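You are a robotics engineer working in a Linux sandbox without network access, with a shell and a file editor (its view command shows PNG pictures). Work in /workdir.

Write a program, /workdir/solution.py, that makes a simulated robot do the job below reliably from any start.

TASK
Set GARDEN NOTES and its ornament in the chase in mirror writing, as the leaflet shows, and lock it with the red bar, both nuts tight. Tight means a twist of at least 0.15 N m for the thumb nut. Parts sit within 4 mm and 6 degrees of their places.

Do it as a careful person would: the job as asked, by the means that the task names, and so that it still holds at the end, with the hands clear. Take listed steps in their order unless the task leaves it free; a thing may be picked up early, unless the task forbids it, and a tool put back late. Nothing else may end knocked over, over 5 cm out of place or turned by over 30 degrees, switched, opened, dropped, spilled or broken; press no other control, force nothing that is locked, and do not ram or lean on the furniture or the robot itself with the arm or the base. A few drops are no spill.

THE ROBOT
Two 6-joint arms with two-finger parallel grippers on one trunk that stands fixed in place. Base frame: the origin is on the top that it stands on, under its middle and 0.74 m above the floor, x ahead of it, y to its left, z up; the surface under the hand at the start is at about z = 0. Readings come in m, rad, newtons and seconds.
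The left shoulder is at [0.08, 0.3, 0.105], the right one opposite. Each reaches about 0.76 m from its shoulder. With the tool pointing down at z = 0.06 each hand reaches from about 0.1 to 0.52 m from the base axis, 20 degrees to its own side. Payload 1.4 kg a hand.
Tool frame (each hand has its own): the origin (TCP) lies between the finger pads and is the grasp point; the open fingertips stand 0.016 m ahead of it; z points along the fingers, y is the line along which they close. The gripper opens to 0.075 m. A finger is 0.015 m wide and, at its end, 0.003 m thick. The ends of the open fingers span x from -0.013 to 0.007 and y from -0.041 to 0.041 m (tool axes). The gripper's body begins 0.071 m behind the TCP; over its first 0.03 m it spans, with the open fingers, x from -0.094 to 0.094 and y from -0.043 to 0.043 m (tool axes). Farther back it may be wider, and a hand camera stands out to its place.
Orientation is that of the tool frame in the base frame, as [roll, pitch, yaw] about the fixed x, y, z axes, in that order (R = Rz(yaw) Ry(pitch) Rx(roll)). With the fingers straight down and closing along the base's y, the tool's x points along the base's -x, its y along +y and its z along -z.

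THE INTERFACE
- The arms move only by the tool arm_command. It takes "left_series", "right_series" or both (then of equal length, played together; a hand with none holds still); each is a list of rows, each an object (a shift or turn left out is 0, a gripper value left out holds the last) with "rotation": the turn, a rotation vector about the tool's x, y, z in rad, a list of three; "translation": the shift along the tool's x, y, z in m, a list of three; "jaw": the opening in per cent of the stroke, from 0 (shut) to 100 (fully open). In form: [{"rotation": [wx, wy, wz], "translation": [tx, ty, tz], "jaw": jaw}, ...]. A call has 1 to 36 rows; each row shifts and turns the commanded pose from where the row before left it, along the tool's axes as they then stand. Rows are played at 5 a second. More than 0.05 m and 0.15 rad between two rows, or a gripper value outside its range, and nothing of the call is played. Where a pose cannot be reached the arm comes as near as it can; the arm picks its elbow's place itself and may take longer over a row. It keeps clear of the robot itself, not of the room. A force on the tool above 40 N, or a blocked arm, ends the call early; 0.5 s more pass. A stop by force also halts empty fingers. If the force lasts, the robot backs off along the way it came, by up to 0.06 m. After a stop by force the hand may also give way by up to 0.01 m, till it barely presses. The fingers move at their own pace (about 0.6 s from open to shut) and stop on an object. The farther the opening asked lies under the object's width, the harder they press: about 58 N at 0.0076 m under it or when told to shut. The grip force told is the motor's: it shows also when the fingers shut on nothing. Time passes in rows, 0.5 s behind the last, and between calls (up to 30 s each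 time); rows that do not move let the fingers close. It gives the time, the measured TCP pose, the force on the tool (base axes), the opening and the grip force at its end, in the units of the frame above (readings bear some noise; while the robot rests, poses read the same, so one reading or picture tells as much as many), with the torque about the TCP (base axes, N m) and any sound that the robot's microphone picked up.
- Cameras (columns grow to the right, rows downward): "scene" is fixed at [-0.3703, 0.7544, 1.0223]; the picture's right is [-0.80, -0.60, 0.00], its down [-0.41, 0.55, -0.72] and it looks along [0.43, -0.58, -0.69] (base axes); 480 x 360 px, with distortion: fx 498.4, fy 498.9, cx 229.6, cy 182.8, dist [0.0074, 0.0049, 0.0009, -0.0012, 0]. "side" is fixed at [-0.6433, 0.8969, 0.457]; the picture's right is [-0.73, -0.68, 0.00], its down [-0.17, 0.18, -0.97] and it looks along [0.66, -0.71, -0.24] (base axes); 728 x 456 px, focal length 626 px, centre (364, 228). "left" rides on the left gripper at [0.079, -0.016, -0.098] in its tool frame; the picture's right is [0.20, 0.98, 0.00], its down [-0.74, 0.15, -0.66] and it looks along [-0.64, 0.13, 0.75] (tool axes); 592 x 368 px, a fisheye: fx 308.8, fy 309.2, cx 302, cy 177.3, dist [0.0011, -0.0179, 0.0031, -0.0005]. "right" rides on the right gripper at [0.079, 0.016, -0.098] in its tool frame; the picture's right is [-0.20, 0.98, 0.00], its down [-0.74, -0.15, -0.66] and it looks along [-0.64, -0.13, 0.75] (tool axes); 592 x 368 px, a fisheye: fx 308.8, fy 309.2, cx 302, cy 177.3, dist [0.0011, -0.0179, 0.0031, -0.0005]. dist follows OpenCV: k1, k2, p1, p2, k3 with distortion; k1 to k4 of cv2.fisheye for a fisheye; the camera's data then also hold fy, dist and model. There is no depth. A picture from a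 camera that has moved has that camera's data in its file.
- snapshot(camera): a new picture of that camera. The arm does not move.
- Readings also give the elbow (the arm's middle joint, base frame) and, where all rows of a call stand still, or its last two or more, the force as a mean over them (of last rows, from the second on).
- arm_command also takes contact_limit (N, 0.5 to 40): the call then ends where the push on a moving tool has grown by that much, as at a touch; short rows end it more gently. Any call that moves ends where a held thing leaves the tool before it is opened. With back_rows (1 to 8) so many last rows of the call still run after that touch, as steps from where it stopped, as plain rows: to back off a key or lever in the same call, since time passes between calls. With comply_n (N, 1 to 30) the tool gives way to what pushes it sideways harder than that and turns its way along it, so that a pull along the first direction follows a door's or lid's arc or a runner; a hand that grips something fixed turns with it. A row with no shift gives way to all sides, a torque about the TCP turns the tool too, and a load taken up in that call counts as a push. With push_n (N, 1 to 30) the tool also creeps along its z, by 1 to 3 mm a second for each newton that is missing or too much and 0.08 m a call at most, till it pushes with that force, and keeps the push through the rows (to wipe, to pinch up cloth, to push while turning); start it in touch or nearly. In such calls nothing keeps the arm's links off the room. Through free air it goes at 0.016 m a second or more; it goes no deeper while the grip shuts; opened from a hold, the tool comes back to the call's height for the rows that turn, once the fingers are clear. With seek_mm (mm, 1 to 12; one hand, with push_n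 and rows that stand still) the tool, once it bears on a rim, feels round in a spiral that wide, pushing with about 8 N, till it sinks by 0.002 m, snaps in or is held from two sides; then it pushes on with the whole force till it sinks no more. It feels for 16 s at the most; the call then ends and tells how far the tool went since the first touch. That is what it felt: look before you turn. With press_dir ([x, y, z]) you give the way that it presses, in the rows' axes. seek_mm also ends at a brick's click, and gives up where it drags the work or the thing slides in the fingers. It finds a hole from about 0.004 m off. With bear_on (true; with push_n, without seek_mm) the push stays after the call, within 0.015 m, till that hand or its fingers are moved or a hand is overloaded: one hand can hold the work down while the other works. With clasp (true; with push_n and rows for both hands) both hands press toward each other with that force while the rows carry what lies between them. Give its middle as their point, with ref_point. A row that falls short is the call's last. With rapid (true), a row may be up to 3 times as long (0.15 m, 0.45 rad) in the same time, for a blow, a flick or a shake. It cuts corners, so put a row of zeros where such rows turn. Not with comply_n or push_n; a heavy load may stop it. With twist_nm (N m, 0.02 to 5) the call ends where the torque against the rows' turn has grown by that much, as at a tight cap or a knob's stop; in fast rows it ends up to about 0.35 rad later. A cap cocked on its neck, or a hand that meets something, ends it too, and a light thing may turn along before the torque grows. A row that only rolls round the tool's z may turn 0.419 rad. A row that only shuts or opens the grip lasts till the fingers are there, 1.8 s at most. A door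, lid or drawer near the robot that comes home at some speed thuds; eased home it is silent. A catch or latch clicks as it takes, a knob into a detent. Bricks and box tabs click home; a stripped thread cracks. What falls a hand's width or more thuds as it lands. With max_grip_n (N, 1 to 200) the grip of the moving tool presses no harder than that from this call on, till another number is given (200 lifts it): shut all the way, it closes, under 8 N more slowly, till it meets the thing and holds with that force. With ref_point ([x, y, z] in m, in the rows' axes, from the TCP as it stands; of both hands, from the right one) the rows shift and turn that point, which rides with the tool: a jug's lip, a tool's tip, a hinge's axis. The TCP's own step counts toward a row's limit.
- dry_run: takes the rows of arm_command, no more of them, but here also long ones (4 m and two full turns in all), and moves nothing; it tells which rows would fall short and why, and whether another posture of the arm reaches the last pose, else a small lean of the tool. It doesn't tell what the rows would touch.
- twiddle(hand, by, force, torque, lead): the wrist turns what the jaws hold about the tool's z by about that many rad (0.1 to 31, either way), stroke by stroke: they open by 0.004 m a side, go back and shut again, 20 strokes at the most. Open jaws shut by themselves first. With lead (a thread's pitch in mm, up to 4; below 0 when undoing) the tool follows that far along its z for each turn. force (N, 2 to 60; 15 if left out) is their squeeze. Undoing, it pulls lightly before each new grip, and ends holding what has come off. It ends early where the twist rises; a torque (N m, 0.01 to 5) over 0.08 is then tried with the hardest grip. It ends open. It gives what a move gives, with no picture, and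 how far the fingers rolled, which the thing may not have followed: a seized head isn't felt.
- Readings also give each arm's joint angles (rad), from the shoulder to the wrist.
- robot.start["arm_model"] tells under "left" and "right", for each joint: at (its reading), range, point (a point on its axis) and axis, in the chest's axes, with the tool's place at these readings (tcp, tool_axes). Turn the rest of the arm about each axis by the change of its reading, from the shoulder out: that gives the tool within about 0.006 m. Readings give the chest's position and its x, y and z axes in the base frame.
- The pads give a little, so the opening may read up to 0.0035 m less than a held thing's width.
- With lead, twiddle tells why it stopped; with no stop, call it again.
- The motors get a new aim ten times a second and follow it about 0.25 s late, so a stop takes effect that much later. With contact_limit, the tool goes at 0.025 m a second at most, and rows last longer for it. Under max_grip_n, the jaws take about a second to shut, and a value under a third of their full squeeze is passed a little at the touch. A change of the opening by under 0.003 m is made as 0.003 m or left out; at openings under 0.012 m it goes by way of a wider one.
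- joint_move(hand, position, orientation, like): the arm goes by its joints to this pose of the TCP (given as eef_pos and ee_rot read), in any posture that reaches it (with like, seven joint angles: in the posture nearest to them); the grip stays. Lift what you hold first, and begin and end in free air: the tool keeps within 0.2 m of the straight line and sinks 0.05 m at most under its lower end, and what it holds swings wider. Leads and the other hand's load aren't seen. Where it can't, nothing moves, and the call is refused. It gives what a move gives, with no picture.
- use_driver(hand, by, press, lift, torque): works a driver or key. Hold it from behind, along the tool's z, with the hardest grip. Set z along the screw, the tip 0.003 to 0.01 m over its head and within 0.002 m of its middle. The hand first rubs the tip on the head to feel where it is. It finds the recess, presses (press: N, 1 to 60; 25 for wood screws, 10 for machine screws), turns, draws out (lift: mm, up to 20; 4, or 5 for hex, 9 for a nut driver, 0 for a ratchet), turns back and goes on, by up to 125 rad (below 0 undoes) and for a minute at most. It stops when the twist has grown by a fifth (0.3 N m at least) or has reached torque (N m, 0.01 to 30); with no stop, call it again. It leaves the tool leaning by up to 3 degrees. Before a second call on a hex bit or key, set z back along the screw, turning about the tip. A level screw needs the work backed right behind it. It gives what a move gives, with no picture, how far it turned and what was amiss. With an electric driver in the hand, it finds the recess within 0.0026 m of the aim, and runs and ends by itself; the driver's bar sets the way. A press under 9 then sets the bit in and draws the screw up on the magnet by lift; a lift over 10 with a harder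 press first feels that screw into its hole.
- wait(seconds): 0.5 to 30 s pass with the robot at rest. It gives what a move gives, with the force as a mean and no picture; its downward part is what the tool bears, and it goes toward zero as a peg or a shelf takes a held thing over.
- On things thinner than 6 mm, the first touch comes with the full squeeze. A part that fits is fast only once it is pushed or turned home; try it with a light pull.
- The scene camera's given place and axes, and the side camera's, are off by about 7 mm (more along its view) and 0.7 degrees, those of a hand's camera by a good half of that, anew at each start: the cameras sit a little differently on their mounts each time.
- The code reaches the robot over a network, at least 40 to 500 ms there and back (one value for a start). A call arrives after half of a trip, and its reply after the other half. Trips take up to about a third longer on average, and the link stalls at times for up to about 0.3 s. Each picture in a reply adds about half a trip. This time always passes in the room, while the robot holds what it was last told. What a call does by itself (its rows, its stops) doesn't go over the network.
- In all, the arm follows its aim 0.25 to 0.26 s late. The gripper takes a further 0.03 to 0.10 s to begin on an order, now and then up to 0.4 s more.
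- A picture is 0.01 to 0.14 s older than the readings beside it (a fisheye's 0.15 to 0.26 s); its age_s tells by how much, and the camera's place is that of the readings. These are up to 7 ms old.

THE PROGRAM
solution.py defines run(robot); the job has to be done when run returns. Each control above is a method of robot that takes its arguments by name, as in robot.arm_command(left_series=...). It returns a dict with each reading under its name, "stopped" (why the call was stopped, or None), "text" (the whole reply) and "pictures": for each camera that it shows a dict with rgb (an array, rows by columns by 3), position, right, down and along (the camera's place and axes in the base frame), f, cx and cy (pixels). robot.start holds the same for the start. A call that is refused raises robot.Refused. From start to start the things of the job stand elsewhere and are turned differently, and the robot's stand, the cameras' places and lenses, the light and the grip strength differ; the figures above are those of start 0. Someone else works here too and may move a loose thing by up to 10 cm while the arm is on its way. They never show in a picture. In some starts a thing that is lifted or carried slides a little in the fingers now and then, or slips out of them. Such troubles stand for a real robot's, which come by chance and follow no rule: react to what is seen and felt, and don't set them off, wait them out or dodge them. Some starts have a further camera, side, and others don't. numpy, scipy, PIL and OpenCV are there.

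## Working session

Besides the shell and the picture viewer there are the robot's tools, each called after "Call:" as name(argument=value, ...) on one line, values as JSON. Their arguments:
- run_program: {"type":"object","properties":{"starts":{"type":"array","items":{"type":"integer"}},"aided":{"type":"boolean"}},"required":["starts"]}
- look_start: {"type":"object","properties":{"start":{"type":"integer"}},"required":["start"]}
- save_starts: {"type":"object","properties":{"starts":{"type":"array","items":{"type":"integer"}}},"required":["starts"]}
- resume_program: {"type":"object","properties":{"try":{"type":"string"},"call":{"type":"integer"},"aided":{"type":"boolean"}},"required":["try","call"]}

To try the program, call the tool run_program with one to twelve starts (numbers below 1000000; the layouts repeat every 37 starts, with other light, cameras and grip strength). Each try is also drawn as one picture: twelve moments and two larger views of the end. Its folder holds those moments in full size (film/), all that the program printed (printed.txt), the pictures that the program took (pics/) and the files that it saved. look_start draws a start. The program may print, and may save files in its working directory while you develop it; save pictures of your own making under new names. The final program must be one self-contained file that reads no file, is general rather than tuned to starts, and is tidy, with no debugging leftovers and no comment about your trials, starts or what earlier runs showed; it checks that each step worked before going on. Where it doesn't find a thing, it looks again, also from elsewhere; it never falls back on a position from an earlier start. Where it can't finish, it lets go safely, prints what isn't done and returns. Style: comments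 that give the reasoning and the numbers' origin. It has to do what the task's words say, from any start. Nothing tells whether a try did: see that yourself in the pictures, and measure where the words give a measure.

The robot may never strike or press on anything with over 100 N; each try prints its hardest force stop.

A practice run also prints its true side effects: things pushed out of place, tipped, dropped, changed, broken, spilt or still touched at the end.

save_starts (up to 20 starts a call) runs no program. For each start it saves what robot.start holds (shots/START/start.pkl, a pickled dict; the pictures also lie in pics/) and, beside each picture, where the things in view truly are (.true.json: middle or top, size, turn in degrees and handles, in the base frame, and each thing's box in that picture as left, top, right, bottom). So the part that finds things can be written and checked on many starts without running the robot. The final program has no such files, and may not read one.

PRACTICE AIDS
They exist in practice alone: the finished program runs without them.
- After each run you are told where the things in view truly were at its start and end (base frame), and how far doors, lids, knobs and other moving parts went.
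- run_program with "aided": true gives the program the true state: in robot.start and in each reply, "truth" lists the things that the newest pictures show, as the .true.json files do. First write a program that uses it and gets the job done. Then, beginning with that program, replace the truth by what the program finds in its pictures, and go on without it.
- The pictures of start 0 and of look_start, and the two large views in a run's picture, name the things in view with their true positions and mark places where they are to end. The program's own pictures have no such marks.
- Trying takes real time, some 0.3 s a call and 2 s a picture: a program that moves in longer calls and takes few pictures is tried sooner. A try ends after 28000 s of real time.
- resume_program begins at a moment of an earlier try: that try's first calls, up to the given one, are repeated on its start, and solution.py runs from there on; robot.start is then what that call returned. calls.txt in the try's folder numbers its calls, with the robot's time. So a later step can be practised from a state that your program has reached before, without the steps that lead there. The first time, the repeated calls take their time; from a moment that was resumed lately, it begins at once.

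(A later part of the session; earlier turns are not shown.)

Call:
run_program(starts=[223,224,225,226,227,228,229,230])

```text
start 223: the program ran to its end; ended at 761 s after 274 calls; force stops 0; side effects: none; picture: runs/032_start223/film.png
truly, at the start (base frame, m): type chase middle [0.416, -0.032, 0.013], turned -93.0 degrees; spacing stick middle [0.266, 0.218, 0.007], turned 11.0 degrees; letter g block middle [0.108, 0.068, 0.012], turned -13.0 degrees; letter a block middle [0.485, 0.305, 0.012], turned -135.0 degrees; letter r block middle [0.196, -0.22, 0.012], turned 91.0 degrees; letter d block middle [0.125, 0.005, 0.012], turned 126.0 degrees; letter e block middle [0.289, 0.059, 0.012], turned 13.0 degrees; letter n block middle [0.347, -0.193, 0.012], turned 35.0 degrees; spacing stick middle [0.309, 0.332, 0.007], turned 37.0 degrees; letter n block middle [0.466, 0.195, 0.012], turned -150.0 degrees; letter o block middle [0.26, -0.375, 0.012], turned -5.0 degrees; letter t block middle [0.309, 0.135, 0.012], turned -91.0 degrees; letter e block middle [0.408, -0.209, 0.012], turned 95.0 degrees; letter s block middle [0.19, -0.152, 0.012], turned -168.0 degrees; leaf block middle [0.395, 0.116, 0.012], turned -175.0 degrees; spacing stick middle [0.504, -0.362, 0.007], turned 150.0 degrees
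truly, at the end (base frame, m): type chase middle [0.416, -0.032, 0.013], turned -93.0 degrees; spacing stick middle [0.266, 0.218, 0.007], turned 11.0 degrees; letter g block middle [0.108, 0.068, 0.012], turned -13.0 degrees; letter a block middle [0.401, 0.239, 0.012], turned 149.0 degrees; letter r block middle [0.196, -0.22, 0.012], turned 91.0 degrees; letter d block middle [0.286, -0.018, 0.012], turned 0.0 degrees; letter e block middle [0.289, 0.059, 0.012], turned 13.0 degrees; letter n block middle [0.347, -0.193, 0.012], turned 35.0 degrees; spacing stick middle [0.309, 0.332, 0.007], turned 37.0 degrees; letter n block middle [0.466, 0.195, 0.012], turned -150.0 degrees; letter o block middle [0.279, -0.34, 0.012], turned 0.0 degrees; letter t block middle [0.309, 0.135, 0.012], turned -91.0 degrees; letter e block middle [0.408, -0.209, 0.012], turned 95.0 degrees; letter s block middle [0.19, -0.152, 0.012], turned -168.0 degrees; leaf block middle [0.395, 0.116, 0.012], turned -175.0 degrees; spacing stick middle [0.504, -0.362, 0.007], turned 150.0 degrees
[130] x the jaws missed the A on its end
[138] x the jaws missed the A on its end
[146] x the jaws missed the A on its end
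[154] x the jaws missed the A on its end
[155] tumbled A face
[162] r the jaws missed the A on its end
[166] r the A on its end does not lie as it seemed to
[196] righted A
[212] tumbled D side
[239] righted D
[253] tumbled O end
[274] righted O
dev cap

start 224: the program ran to its end; ended at 878 s after 304 calls; force stops 0; side effects: none; picture: runs/032_start224/film.png
truly, at the start (base frame, m): type chase middle [0.375, -0.03, 0.013], turned -90.0 degrees; spacing stick middle [0.3, 0.207, 0.007], turned -10.0 degrees; letter g block middle [0.158, -0.052, 0.012], turned -38.0 degrees; letter a block middle [0.494, 0.077, 0.012], turned -114.0 degrees; letter r block middle [0.207, -0.333, 0.012], turned -48.0 degrees; letter d block middle [0.383, 0.108, 0.012], turned 134.0 degrees; letter e block middle [0.454, 0.15, 0.012], turned 2.0 degrees; letter n block middle [0.275, -0.219, 0.012], turned 133.0 degrees; spacing stick middle [0.319, 0.322, 0.007], turned -21.0 degrees; letter n block middle [0.299, 0.144, 0.012], turned -7.0 degrees; letter o block middle [0.233, -0.273, 0.012], turned 85.0 degrees; letter t block middle [0.211, 0.016, 0.012], turned 170.0 degrees; letter e block middle [0.23, -0.155, 0.012], turned -121.0 degrees; letter s block middle [0.472, -0.165, 0.012], turned 5.0 degrees; leaf block middle [0.426, 0.234, 0.012], turned -103.0 degrees; spacing stick middle [0.364, -0.26, 0.007], turned 87.0 degrees
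truly, at the end (base frame, m): type chase middle [0.375, -0.03, 0.013], turned -90.0 degrees; spacing stick middle [0.3, 0.207, 0.007], turned -10.0 degrees; letter g block middle [0.208, 0.172, 0.012], turned -120.0 degrees; letter a block middle [0.494, 0.077, 0.012], turned -114.0 degrees; letter r block middle [0.207, -0.333, 0.012], turned -48.0 degrees; letter d block middle [0.253, 0.127, 0.012], turned 119.0 degrees; letter e block middle [0.454, 0.15, 0.012], turned 2.0 degrees; letter n block middle [0.275, -0.219, 0.012], turned 133.0 degrees; spacing stick middle [0.319, 0.322, 0.007], turned -21.0 degrees; letter n block middle [0.299, 0.144, 0.012], turned -7.0 degrees; letter o block middle [0.233, -0.273, 0.012], turned 85.0 degrees; letter t block middle [0.161, 0.003, 0.012], turned -59.0 degrees; letter e block middle [0.23, -0.155, 0.012], turned -121.0 degrees; letter s block middle [0.472, -0.165, 0.012], turned 5.0 degrees; leaf block middle [0.426, 0.234, 0.012], turned -103.0 degrees; spacing stick middle [0.364, -0.26, 0.007], turned 87.0 degrees
[53] x something is in the way, 9 mm too high
[73] tumbled D end
[95] righted D
[131] tumbled G face
[144] r the G on its end does not lie as it seemed to
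[180] r the G on its face does not lie as it seemed to
[202] righted G
[216] tumbled T side
[261] r the T on its end does not lie as it seemed to
[273] r the T on its side does not lie as it seemed to
[277] r the T on its side does not lie as it seemed to
[281] r the T on its side does not lie as it seemed to
[285] r the T on its side does not lie as it seemed to
[304] righted T
dev cap

start 225: the program ran to its end; ended at 834 s after 268 calls; force stops 0; side effects: none; picture: runs/032_start225/film.png
truly, at the start (base frame, m): type chase middle [0.325, -0.03, 0.013], turned -90.0 degrees; spacing stick middle [0.213, 0.203, 0.007], turned -81.0 degrees; letter g block middle [0.172, -0.346, 0.012], turned -26.0 degrees; letter a block middle [0.347, 0.234, 0.012], turned -106.0 degrees; letter r block middle [0.444, -0.114, 0.012], turned -12.0 degrees; letter d block middle [0.141, 0.15, 0.012], turned -100.0 degrees; letter e block middle [0.363, 0.123, 0.012], turned 174.0 degrees; letter n block middle [0.383, -0.262, 0.012], turned 13.0 degrees; spacing stick middle [0.34, 0.305, 0.007], turned 6.0 degrees; letter n block middle [0.414, 0.38, 0.012], turned 167.0 degrees; letter o block middle [0.226, -0.216, 0.012], turned 99.0 degrees; letter t block middle [0.148, 0.312, 0.012], turned -137.0 degrees; letter e block middle [0.151, -0.196, 0.012], turned -65.0 degrees; letter s block middle [0.128, 0.006, 0.012], turned -134.0 degrees; leaf block middle [0.416, 0.218, 0.012], turned -125.0 degrees; spacing stick middle [0.337, -0.323, 0.007], turned -9.0 degrees
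truly, at the end (base frame, m): type chase middle [0.325, -0.03, 0.013], turned -90.0 degrees; spacing stick middle [0.213, 0.203, 0.007], turned -81.0 degrees; letter g block middle [0.172, -0.346, 0.012], turned -26.0 degrees; letter a block middle [0.321, 0.165, 0.012], turned 88.0 degrees; letter r block middle [0.444, -0.114, 0.012], turned -12.0 degrees; letter d block middle [0.141, 0.15, 0.012], turned -100.0 degrees; letter e block middle [0.363, 0.123, 0.012], turned 174.0 degrees; letter n block middle [0.383, -0.262, 0.012], turned 13.0 degrees; spacing stick middle [0.34, 0.305, 0.007], turned 6.0 degrees; letter n block middle [0.414, 0.38, 0.012], turned 167.0 degrees; letter o block middle [0.226, -0.216, 0.012], turned 99.0 degrees; letter t block middle [0.182, 0.099, 0.011], turned 68.0 degrees; letter e block middle [0.151, -0.196, 0.012], turned -65.0 degrees; letter s block middle [0.128, 0.006, 0.012], turned -134.0 degrees; leaf block middle [0.342, 0.263, 0.012], turned -30.0 degrees; spacing stick middle [0.337, -0.323, 0.007], turned -9.0 degrees
[56] tumbled A side
[68] r the jaws missed the A on its side
[129] r the A on its end does not lie as it seemed to
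[157] r the A on its face has slipped
[162] righted A
[178] tumbled leaf end
[198] righted leaf
[233] tumbled T face
[240] r the T on its side does not lie as it seemed to
dev cap

start 226: the program ran to its end; ended at 678 s after 227 calls; force stops 0; side effects: none; picture: runs/032_start226/film.png
truly, at the start (base frame, m): type chase middle [0.344, 0.088, 0.013], turned 177.0 degrees; spacing stick middle [0.356, 0.26, 0.007], turned -9.0 degrees; letter g block middle [0.396, -0.379, 0.012], turned 41.0 degrees; letter a block middle [0.482, 0.358, 0.012], turned 12.0 degrees; letter r block middle [0.418, -0.258, 0.012], turned 16.0 degrees; letter d block middle [0.503, 0.224, 0.012], turned -47.0 degrees; letter e block middle [0.223, -0.22, 0.012], turned 129.0 degrees; letter n block middle [0.429, -0.082, 0.012], turned 165.0 degrees; spacing stick middle [0.36, 0.31, 0.007], turned 0.0 degrees; letter n block middle [0.187, 0.258, 0.012], turned -9.0 degrees; letter o block middle [0.499, -0.122, 0.012], turned 175.0 degrees; letter t block middle [0.483, 0.125, 0.012], turned -40.0 degrees; letter e block middle [0.371, -0.057, 0.012], turned -178.0 degrees; letter s block middle [0.088, -0.157, 0.012], turned -4.0 degrees; leaf block middle [0.129, 0.095, 0.012], turned -135.0 degrees; spacing stick middle [0.437, -0.318, 0.007], turned 4.0 degrees
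truly, at the end (base frame, m): type chase middle [0.344, 0.088, 0.013], turned 177.0 degrees; spacing stick middle [0.356, 0.26, 0.007], turned -9.0 degrees; letter g block middle [0.396, -0.379, 0.012], turned 41.0 degrees; letter a block middle [0.482, 0.358, 0.012], turned 12.0 degrees; letter r block middle [0.454, -0.155, 0.012], turned -90.0 degrees; letter d block middle [0.503, 0.224, 0.012], turned -47.0 degrees; letter e block middle [0.223, -0.22, 0.012], turned 129.0 degrees; letter n block middle [0.429, -0.082, 0.012], turned 165.0 degrees; spacing stick middle [0.36, 0.31, 0.007], turned 0.0 degrees; letter n block middle [0.187, 0.258, 0.012], turned -9.0 degrees; letter o block middle [0.339, -0.155, 0.012], turned 121.0 degrees; letter t block middle [0.483, 0.125, 0.012], turned -40.0 degrees; letter e block middle [0.371, -0.057, 0.012], turned -178.0 degrees; letter s block middle [0.088, -0.157, 0.012], turned -4.0 degrees; leaf block middle [0.194, 0.195, 0.012], turned 151.0 degrees; spacing stick middle [0.437, -0.318, 0.007], turned 4.0 degrees
[62] tumbled O side
[83] righted O
[126] x the jaws missed the R on its side
[136] x the jaws missed the R on its side
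[140] x the R on its side does not lie as it seemed to
[179] tumbled R face
[183] righted R
[198] tumbled leaf end
[227] righted leaf
dev cap

start 227: the program ran to its end; ended at 766 s after 289 calls; force stops 0; side effects: none; picture: runs/032_start227/film.png
truly, at the start (base frame, m): type chase middle [0.358, -0.045, 0.013], turned -102.0 degrees; spacing stick middle [0.398, 0.149, 0.007], turned -170.0 degrees; letter g block middle [0.487, -0.248, 0.012], turned 169.0 degrees; letter a block middle [0.496, 0.023, 0.012], turned -160.0 degrees; letter r block middle [0.188, -0.112, 0.012], turned -95.0 degrees; letter d block middle [0.35, 0.294, 0.012], turned 56.0 degrees; letter e block middle [0.398, 0.376, 0.012], turned 148.0 degrees; letter n block middle [0.43, -0.247, 0.012], turned -117.0 degrees; spacing stick middle [0.534, 0.304, 0.007], turned -4.0 degrees; letter n block middle [0.245, 0.113, 0.012], turned 45.0 degrees; letter o block middle [0.286, -0.21, 0.012], turned -89.0 degrees; letter t block middle [0.145, 0.118, 0.012], turned -102.0 degrees; letter e block middle [0.364, -0.26, 0.012], turned -96.0 degrees; letter s block middle [0.438, -0.194, 0.012], turned 105.0 degrees; leaf block middle [0.074, 0.106, 0.012], turned 144.0 degrees; spacing stick middle [0.35, -0.347, 0.007], turned 180.0 degrees
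truly, at the end (base frame, m): type chase middle [0.358, -0.045, 0.013], turned -102.0 degrees; spacing stick middle [0.398, 0.149, 0.007], turned -170.0 degrees; letter g block middle [0.487, -0.248, 0.012], turned 169.0 degrees; letter a block middle [0.496, 0.023, 0.012], turned -160.0 degrees; letter r block middle [0.188, -0.134, 0.012], turned -52.0 degrees; letter d block middle [0.35, 0.294, 0.012], turned 56.0 degrees; letter e block middle [0.398, 0.376, 0.012], turned 148.0 degrees; letter n block middle [0.43, -0.247, 0.012], turned -117.0 degrees; spacing stick middle [0.534, 0.304, 0.007], turned -4.0 degrees; letter n block middle [0.245, 0.113, 0.012], turned 45.0 degrees; letter o block middle [0.234, -0.169, 0.012], turned 119.0 degrees; letter t block middle [0.145, 0.118, 0.012], turned -102.0 degrees; letter e block middle [0.364, -0.26, 0.012], turned -96.0 degrees; letter s block middle [0.438, -0.194, 0.012], turned 105.0 degrees; leaf block middle [0.194, 0.16, 0.012], turned -153.0 degrees; spacing stick middle [0.35, -0.347, 0.007], turned 180.0 degrees
[96] x the jaws missed the leaf on its end
[104] x the jaws missed the leaf on its end
[115] x the jaws missed the leaf on its end
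[124] x the jaws missed the leaf on its end
[125] tumbled leaf face
[137] r the jaws missed the leaf on its end
[163] righted leaf
[179] tumbled R side
[186] r the R on its side does not lie as it seemed to
[210] righted R
[219] x the O has slipped
[239] x something is in the way, 15 mm too high
[247] x something is in the way, 13 mm too high
[255] x something is in the way, 15 mm too high
[256] tumbled O end
[285] r something is in the way, 9 mm too high
[287] Stopped: the O on its face has slipped.
[289] Not done: stick, N, E, D, R, A, G, stick, leaf, S, E, T, O, N, stick, bar, nut, nut.

start 228: the program ran to its end; ended at 877 s after 274 calls; force stops 0; side effects: none; picture: runs/032_start228/film.png
truly, at the start (base frame, m): type chase middle [0.375, -0.03, 0.013], turned -90.0 degrees; spacing stick middle [0.365, 0.265, 0.007], turned -3.0 degrees; letter g block middle [0.096, -0.148, 0.012], turned -99.0 degrees; letter a block middle [0.222, 0.196, 0.012], turned -61.0 degrees; letter r block middle [0.389, -0.151, 0.012], turned 177.0 degrees; letter d block middle [0.172, 0.099, 0.012], turned -106.0 degrees; letter e block middle [0.184, -0.152, 0.012], turned -77.0 degrees; letter n block middle [0.455, -0.203, 0.012], turned 42.0 degrees; spacing stick middle [0.36, 0.31, 0.007], turned 0.0 degrees; letter n block middle [0.288, 0.116, 0.012], turned -150.0 degrees; letter o block middle [0.547, -0.311, 0.012], turned 54.0 degrees; letter t block middle [0.419, 0.155, 0.012], turned 91.0 degrees; letter e block middle [0.326, -0.162, 0.012], turned -124.0 degrees; letter s block middle [0.467, -0.304, 0.012], turned -142.0 degrees; leaf block middle [0.344, 0.357, 0.012], turned -167.0 degrees; spacing stick middle [0.33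, -0.262, 0.007], turned 41.0 degrees
truly, at the end (base frame, m): type chase middle [0.375, -0.03, 0.013], turned -90.0 degrees; spacing stick middle [0.371, 0.262, 0.007], turned -3.0 degrees; letter g block middle [0.24, -0.115, 0.012], turned 0.0 degrees; letter a block middle [0.213, 0.135, 0.012], turned 151.0 degrees; letter r block middle [0.253, -0.001, 0.012], turned -180.0 degrees; letter d block middle [0.172, 0.099, 0.012], turned -106.0 degrees; letter e block middle [0.184, -0.152, 0.012], turned -77.0 degrees; letter n block middle [0.455, -0.203, 0.012], turned 42.0 degrees; spacing stick middle [0.36, 0.31, 0.007], turned 0.0 degrees; letter n block middle [0.288, 0.116, 0.012], turned -150.0 degrees; letter o block middle [0.547, -0.311, 0.012], turned 54.0 degrees; letter t block middle [0.419, 0.155, 0.012], turned 91.0 degrees; letter e block middle [0.326, -0.162, 0.012], turned -124.0 degrees; letter s block middle [0.467, -0.304, 0.012], turned -142.0 degrees; leaf block middle [0.344, 0.357, 0.012], turned -167.0 degrees; spacing stick middle [0.33, -0.262, 0.007], turned 41.0 degrees
[49] tumbled A end
[71] righted A
[135] tumbled R face
[191] r the R on its end does not lie as it seemed to
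[254] r no R is to be found
[267] x something is in the way, 13 mm too high
dev cap

start 229: the program ran to its end; ended at 618 s after 210 calls; force stops 0; side effects: none; picture: runs/032_start229/film.png
truly, at the start (base frame, m): type chase middle [0.375, -0.03, 0.013], turned -90.0 degrees; spacing stick middle [0.414, 0.181, 0.007], turned 86.0 degrees; letter g block middle [0.471, -0.194, 0.012], turned 116.0 degrees; letter a block middle [0.188, 0.301, 0.012], turned 157.0 degrees; letter r block middle [0.277, -0.192, 0.012], turned -163.0 degrees; letter d block middle [0.239, 0.169, 0.012], turned 107.0 degrees; letter e block middle [0.318, 0.098, 0.012], turned -65.0 degrees; letter n block middle [0.354, -0.19, 0.012], turned 126.0 degrees; spacing stick middle [0.338, 0.342, 0.007], turned -164.0 degrees; letter n block middle [0.273, 0.237, 0.012], turned 107.0 degrees; letter o block middle [0.348, -0.253, 0.012], turned 3.0 degrees; letter t block middle [0.49, -0.04, 0.012], turned -175.0 degrees; letter e block middle [0.357, -0.338, 0.012], turned -139.0 degrees; letter s block middle [0.242, -0.012, 0.012], turned -40.0 degrees; leaf block middle [0.186, -0.109, 0.012], turned -40.0 degrees; spacing stick middle [0.429, -0.346, 0.007], turned 91.0 degrees
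truly, at the end (base frame, m): type chase middle [0.375, -0.03, 0.013], turned -90.0 degrees; spacing stick middle [0.414, 0.181, 0.007], turned 86.0 degrees; letter g block middle [0.471, -0.194, 0.012], turned 116.0 degrees; letter a block middle [0.33, 0.273, 0.012], turned 61.0 degrees; letter r block middle [0.249, -0.103, 0.012], turned 149.0 degrees; letter d block middle [0.239, 0.169, 0.012], turned 107.0 degrees; letter e block middle [0.318, 0.098, 0.012], turned -65.0 degrees; letter n block middle [0.354, -0.19, 0.012], turned 126.0 degrees; spacing stick middle [0.338, 0.342, 0.007], turned -164.0 degrees; letter n block middle [0.273, 0.237, 0.012], turned 107.0 degrees; letter o block middle [0.348, -0.253, 0.012], turned 3.0 degrees; letter t block middle [0.49, -0.04, 0.012], turned -175.0 degrees; letter e block middle [0.357, -0.338, 0.012], turned -139.0 degrees; letter s block middle [0.242, -0.012, 0.012], turned -40.0 degrees; leaf block middle [0.192, -0.089, 0.012], turned 0.0 degrees; spacing stick middle [0.429, -0.346, 0.007], turned 91.0 degrees
[35] x the leaf does not lie as it seemed to
[57] tumbled leaf end
[84] righted leaf
[115] tumbled R face
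[119] righted R
[134] tumbled A side
[147] r the jaws missed the A on its end
[155] r the jaws missed the A on its end
[159] r the A on its end does not lie as it seemed to
[163] r the A on its end does not lie as it seemed to
[171] r the A on its end does not lie as it seemed to
[179] r the A on its side does not lie as it seemed to
[209] r the A on its face does not lie as it seemed to
dev cap

start 230: the program ran to its end; ended at 858 s after 297 calls; force stops 0; side effects: none; picture: runs/032_start230/film.png
truly, at the start (base frame, m): type chase middle [0.358, -0.101, 0.013], turned -86.0 degrees; spacing stick middle [0.411, 0.147, 0.007], turned -14.0 degrees; letter g block middle [0.177, -0.386, 0.012], turned -54.0 degrees; letter a block middle [0.352, 0.058, 0.012], turned -32.0 degrees; letter r block middle [0.228, -0.017, 0.012], turned 160.0 degrees; letter d block middle [0.142, -0.051, 0.012], turned -58.0 degrees; letter e block middle [0.351, 0.267, 0.012], turned -162.0 degrees; letter n block middle [0.179, -0.231, 0.012], turned -36.0 degrees; spacing stick middle [0.36, 0.21, 0.007], turned 0.0 degrees; letter n block middle [0.29, 0.269, 0.012], turned 165.0 degrees; letter o block middle [0.428, -0.381, 0.012], turned -5.0 degrees; letter t block middle [0.553, 0.217, 0.012], turned 29.0 degrees; letter e block middle [0.201, -0.153, 0.012], turned -149.0 degrees; letter s block middle [0.331, -0.309, 0.012], turned -40.0 degrees; leaf block middle [0.438, -0.284, 0.012], turned -55.0 degrees; spacing stick middle [0.32, -0.438, 0.007], turned -134.0 degrees
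truly, at the end (base frame, m): type chase middle [0.358, -0.101, 0.013], turned -86.0 degrees; spacing stick middle [0.411, 0.147, 0.007], turned -14.0 degrees; letter g block middle [0.231, -0.321, 0.012], turned -29.0 degrees; letter a block middle [0.352, 0.058, 0.012], turned -32.0 degrees; letter r block middle [0.228, -0.017, 0.012], turned 160.0 degrees; letter d block middle [0.128, -0.096, 0.012], turned -28.0 degrees; letter e block middle [0.351, 0.267, 0.012], turned -162.0 degrees; letter n block middle [0.179, -0.231, 0.012], turned -36.0 degrees; spacing stick middle [0.36, 0.21, 0.007], turned 0.0 degrees; letter n block middle [0.29, 0.269, 0.012], turned 165.0 degrees; letter o block middle [0.428, -0.381, 0.012], turned -5.0 degrees; letter t block middle [0.409, 0.024, 0.011], turned -99.0 degrees; letter e block middle [0.201, -0.153, 0.012], turned -149.0 degrees; letter s block middle [0.331, -0.309, 0.012], turned -40.0 degrees; leaf block middle [0.438, -0.284, 0.012], turned -55.0 degrees; spacing stick middle [0.32, -0.438, 0.007], turned -134.0 degrees
[75] tumbled G end
[98] righted G
[101] x the D does not lie as it seemed to
[123] tumbled D side
[145] righted D
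[178] x the jaws missed the T on its side
[205] tumbled T face
[214] r the T on its side does not lie as it seemed to
[226] r the T on its side does not lie as it seemed to
[238] r the T on its side does not lie as it seemed to
[250] r the T on its face does not lie as it seemed to
[262] r the T on its side does not lie as it seemed to
[290] r the T on its side does not lie as it seemed to
[296] r the T on its side does not lie as it seemed to
dev cap
```

```bash
cd /workdir; ls; wc -l src/*.py; ls runs | tail -5; ls runs/032; cp -r src keep/src032
```

```text
__pycache__
dev
keep
pics
runs
shots
solution.py
src
start0
    82 src/a_head.py
    31 src/b_glyphs.py
   125 src/c_parts.py
   140 src/d_kin.py
   152 src/e_view.py
   220 src/f_world.py
   177 src/g_find.py
   180 src/h_move.py
   225 src/i_look.py
   250 src/j_plan.py
   218 src/k_hand.py
   413 src/l_job.py
  2213 total
032_start226
032_start227
032_start228
032_start229
032_start230ls: cannot access 'runs/032': No such file or directory
```

```bash
cd /workdir; cat src/k_hand.py
```

```text
# ---------------------------------------------------------------- handling

class Handler:
    """Finds parts, takes them up and puts them down, with one hand at a time."""

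    def __init__(self, robot):
        self.scene = Scene(robot)
        self.banned, self.lenses = [], {}

    @property
    def chase(self):
        for chase in self.scene.of_kind("chase"):
            return chase
        raise Trouble("the chase is not to be found")

    def park(self, arm):
        if np.abs(arm.joints - PARKED).max() > 0.1:
            arm.play(arm.aims_for(Room(self.scene).way(arm, arm.tool_at(PARKED)), 0.04))

    def travel(self, arm, tool, jaw=None):
        """Two still rows end the way, because a picture is up to 0.26 s older than the readings."""
        for other in self.scene.arms:
            if other is not arm:
                self.park(other)
        arm.play(arm.aims_for(Room(self.scene).way(arm, tool), 0.04), jaw=jaw, rest=2)

    def prepare(self):
        """Find each camera's place on its hand from two pictures, and shut the jaws, which then hide less."""
        for arm in self.scene.arms:
            # The fingers may start just over something, or on either side of it.
            arm.rise(0.2 - arm.pose[Z, 3])
            self.park(arm)
            arm.play(jaw=STROKE, rest=2)
            lens = self.lenses[arm] = self.scene.snapshot(arm)
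            fit_mount(arm, [View(self.scene.robot.start["pictures"][arm.name]), lens])
            arm.play(jaw=0, rest=1)
            lens.hide_robot(arm)
            self.scene.mind(arm.foot[:3, 3], 0.58, np.clip(4 * GRID[..., X], 0, 0.4) + 0.1 * (GRID[..., X] > 0))

    def missing(self, kinds):
        wanted = Counter(kinds)
        for thing in self.scene.things:
            if thing.sure and thing not in self.scene.fixed:
                wanted[upright(thing.kind)] -= 1
        return set(+wanted)

    def glance(self, interest, postures, missing=()):
        """Look from the safe posture that shows most of what is of interest, and strike it off the list."""
        scene, room = self.scene, Room(self.scene)

        def worth(entry):
            arm, joints = entry
            # The wall's place is still rough in the first pictures.
            risk = room.risk(arm, joints, 0, [(0, 0, TIP)], 0.05)
            shown = well_within(self.lenses[arm].shows(GRID[::2, ::2], arm.tool_at(joints) @ arm.mount)[1], 2 * CELL)
            effort = 4 + np.abs(joints - arm.joints).max()
            return (risk < 3) * np.exp(-risk) * (1e-6 + interest[shown].sum()) / effort

        arm, joints = postures.pop(np.argmax([worth(entry) for entry in postures]))
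        try:
            self.travel(arm, arm.tool_at(joints), jaw=0)
        except Trouble as trouble:
            if any(arm.held for arm in scene.arms):
                raise
            return print("On the way to a look:", trouble)
        view = scene.look(arm, SHAPES, reaches=(10, 6, 4, 2))
        scene.seek_tumbled(arm, view, missing)
        # What the arms have hidden is less worth another look, too.
        scene.interest[well_within(self.lenses[arm].shows(GRID, view.camera)[1])] *= 0.3

    def lookouts(self):
        leans = [(side, lean * DEG) for side in (-1, 1) for lean in (0, 25)] + [(0, 0)]
        return [(arm, posture(arm.sign * heading * DEG, shoulder, *lean)) for arm in self.scene.arms
                for heading in range(-75, 76, 15) for shoulder in (-0.33, 0.05, 0.24) for lean in leans]

    def survey(self, kinds, looks=25):
        """Look round till a part is known for each of these kinds."""
        scene, grid, postures = self.scene, GRID[::2, ::2], self.lookouts()
        for _ in range(looks):
            missing = self.missing(kinds)
            if not missing:
                break
            # The parts lie together, so what is missing is likely near what is found, where there is room for it.
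            apart = np.min([length(grid - thing.pose[:3, 3]) for thing in scene.things] or [1], 0)
            interest = scene.interest[:, ::2, ::2] * (0.1 + np.exp(-(apart / 0.2) ** 2)) * (grid[..., Y] > scene.wall() - 0.1)
            interest[0] *= bool(missing - LONG)
            interest[1] *= 5.0 ** -np.sign(cv2.erode(scene.bare, disc(0.02))[::2, ::2])
            interest[1] *= apart > min([SHAPES[kind][0].high[Y] + 0.02 for kind in missing & LONG], default=9)
            for thing in scene.things:
                if not thing.sure:
                    interest[0] += 3 * (length(grid - thing.pose[:3, 3]) < 0.03)
            self.glance(interest, postures, missing)

    def sound_wall(self):
        """Look along the right edge of what is known, till the wall is seen or too far off to matter."""
        grid, postures = GRID[::2, ::2], self.lookouts()
        for _ in range(5):
            if not self.scene.wall_feet() and self.scene.wall() > self.scene.rightmost() - 0.15:
                beyond = (np.abs(grid[..., Y] - self.scene.wall() + 0.08) < 0.06) & (np.abs(grid[..., X] - 0.28) < 0.2)
                self.glance(np.array([beyond, 0 * beyond], float), postures)

    def review(self, thing):
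        """Where the last picture leaves a part in doubt, look from elsewhere. True if it is confirmed."""
        near, postures = length(GRID[::2, ::2] - thing.pose[:3, 3]) < 0.04, self.lookouts()
        for _ in range(3):
            if thing in self.scene.things and not thing.confirmed:
                self.scene.loosen(thing, sliding(0.003, 0.03))
                self.glance(np.array([near, near], float), postures)
        if thing in self.scene.things and not thing.confirmed:
            self.scene.lose(thing)
        return thing in self.scene.things

    def find(self, kind):
        self.survey([kind])
        if self.missing([kind]):
            raise Trouble(f"no {kind} is to be found")
        return [thing for thing in self.scene.loose() if upright(thing.kind) == kind and thing.sure]

    def confirm(self, arm, thing):
        """Look at a part that the hand is about to take."""
        before = thing.pose
        view = self.scene.look(arm)
        if thing in self.scene.things and not thing.confirmed:
            self.scene.lose(thing)
            self.scene.seek(arm, view, [thing.kind])
        if thing not in self.scene.things or before[:3, X] @ thing.pose[:3, X] < 0:
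            self.banned.clear()
            raise Trouble(f"the {thing.kind} does not lie as it seemed to")

    def take(self, move):
        arm, thing, grip = move.arm, move.thing, move.grip

        def grasp():
            return thing.pose @ move.symmetry @ grip.pose

        # The grip counts as failed till the part is safely put somewhere.
        self.banned.append((arm, *grip[2:]))
        # The last look is from where the fingertips still clear every part by 11 mm.
        over = (max(BLOCK_TOP, crown(thing.kind)[Z] / MM) + 11 - TIP_HEIGHT[thing.kind] + FLOOR * bool(thing.parent)) * MM
        self.travel(arm, raised(grasp(), CARRY - 0.005), jaw=grip.span + OPENING)
        for _ in range(4):
            arm.shake(raised(grasp(), over))
            self.confirm(arm, thing)
            if length((arm.pose - raised(grasp(), over))[:3, 3]) < 0.004:
                break
        if length((arm.pose - grasp())[:2, 3]) > 0.002:
            arm.settle(raised(grasp(), over), 0.002)
        arm.lower(grasp())
        arm.settle(grasp(), 0.0013)
        arm.play(jaw=0, rest=2)
        if not arm.holds(grip):
            arm.play(jaw=grip.span + OPENING, rest=2)
            self.scene.loosen(thing, lying(0.005, 0.2))
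            raise Trouble(f"the jaws missed the {thing.kind}")
        # The jaws centre and square the part; along their faces it stays as it lay.
        off = step_of(grip.pose @ inverse(arm.pose) @ thing.pose @ move.symmetry)
        local = inverse(grip.pose) @ pose_of(off)
        local = pose_of(step_of(local @ grip.pose) * [1, 0, 1, 0, 1, 0]) @ inverse(grip.pose)
        self.scene.put(thing, arm, local, [0.0007] * 3 + [0.012] * 3)
        arm.held, arm.grip = thing, grip
        arm.rise(CARRY)

    def follow(self, arm):
        """Look at the held part and at where it goes. It may have slid in the fingers since the last look."""
        scene, thing = self.scene, arm.held
        before = thing.support
        scene.look(arm)
        if thing.support < max(0.55, before - 0.12):
            along, about = np.abs(thing.local[Y, :3]) < 0.7, np.abs(thing.local[Y, :3]) > 0.7
            scene.loosen(thing, np.r_[0.005 * along, 0.15 * about])
            scene.update(arm, scene.views[arm], (24, 16, 10, 6, 4, 2))

    def carry(self, arm, goal):
        """A long part that has tipped in the fingers must be seen before it comes lower."""
        self.travel(arm, goal @ inverse(arm.held.local))
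        if arm.held.kind in ("stick", "bar"):
            self.follow(arm)

    def let_go(self, arm, parent, opening):
        """Open and rise. The part drops to the table or to the chase's floor, or it falls over if it is held aslant."""
        thing, arm.held = arm.held, None
        arm.play(jaw=arm.grip.span + opening, rest=2)
        if thing.pose[Z, Z] < 0.7:
            self.scene.lose(thing)
        else:
            local = level(inverse(parent.pose) @ thing.pose, FLOOR * MM) if parent else level(thing.pose, 0)
            self.scene.put(thing, parent, local, lying(0.002, 0.03))
        arm.rise(CARRY - 0.01)

    def release(self, arm, parent, opening=OPENING):
        self.let_go(arm, parent, opening)
        self.scene.look(arm, reaches=(10, 6, 4, 2))

    def put_down(self, arm, spot):
        self.carry(arm, raised(spot, CARRY))
        # No part is thinner than 10 mm, so a touch within 8 mm is the table's.
        arm.lower(raised(spot, -0.001) @ inverse(arm.held.local), 0.008)
        self.release(arm, None)

    def free_hand(self, arm):
        """After a trouble: be clear of the parts, with nothing in the hand."""
        thing = arm.held
        if thing and not arm.holds(arm.grip):
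            arm.held = None
            self.scene.lose(thing)
            self.banned.clear()
        low = arm.pose[Z, 3] < CARRY + 0.025
        if (thing or low) and not arm.held and arm.reply[arm.name + "_grasp_force"] > 3:
            arm.play(jaw=arm.width + 0.008, rest=2)
        if low:
            arm.rise(CARRY + 0.03 - arm.pose[Z, 3])
        if arm.held:
            spot = Room(self.scene).best_spot(arm, thing, arm.grip)[1]
            if spot is None:
                raise Trouble(f"there is no room to put the {thing.kind} down")
            self.put_down(arm, spot)
```

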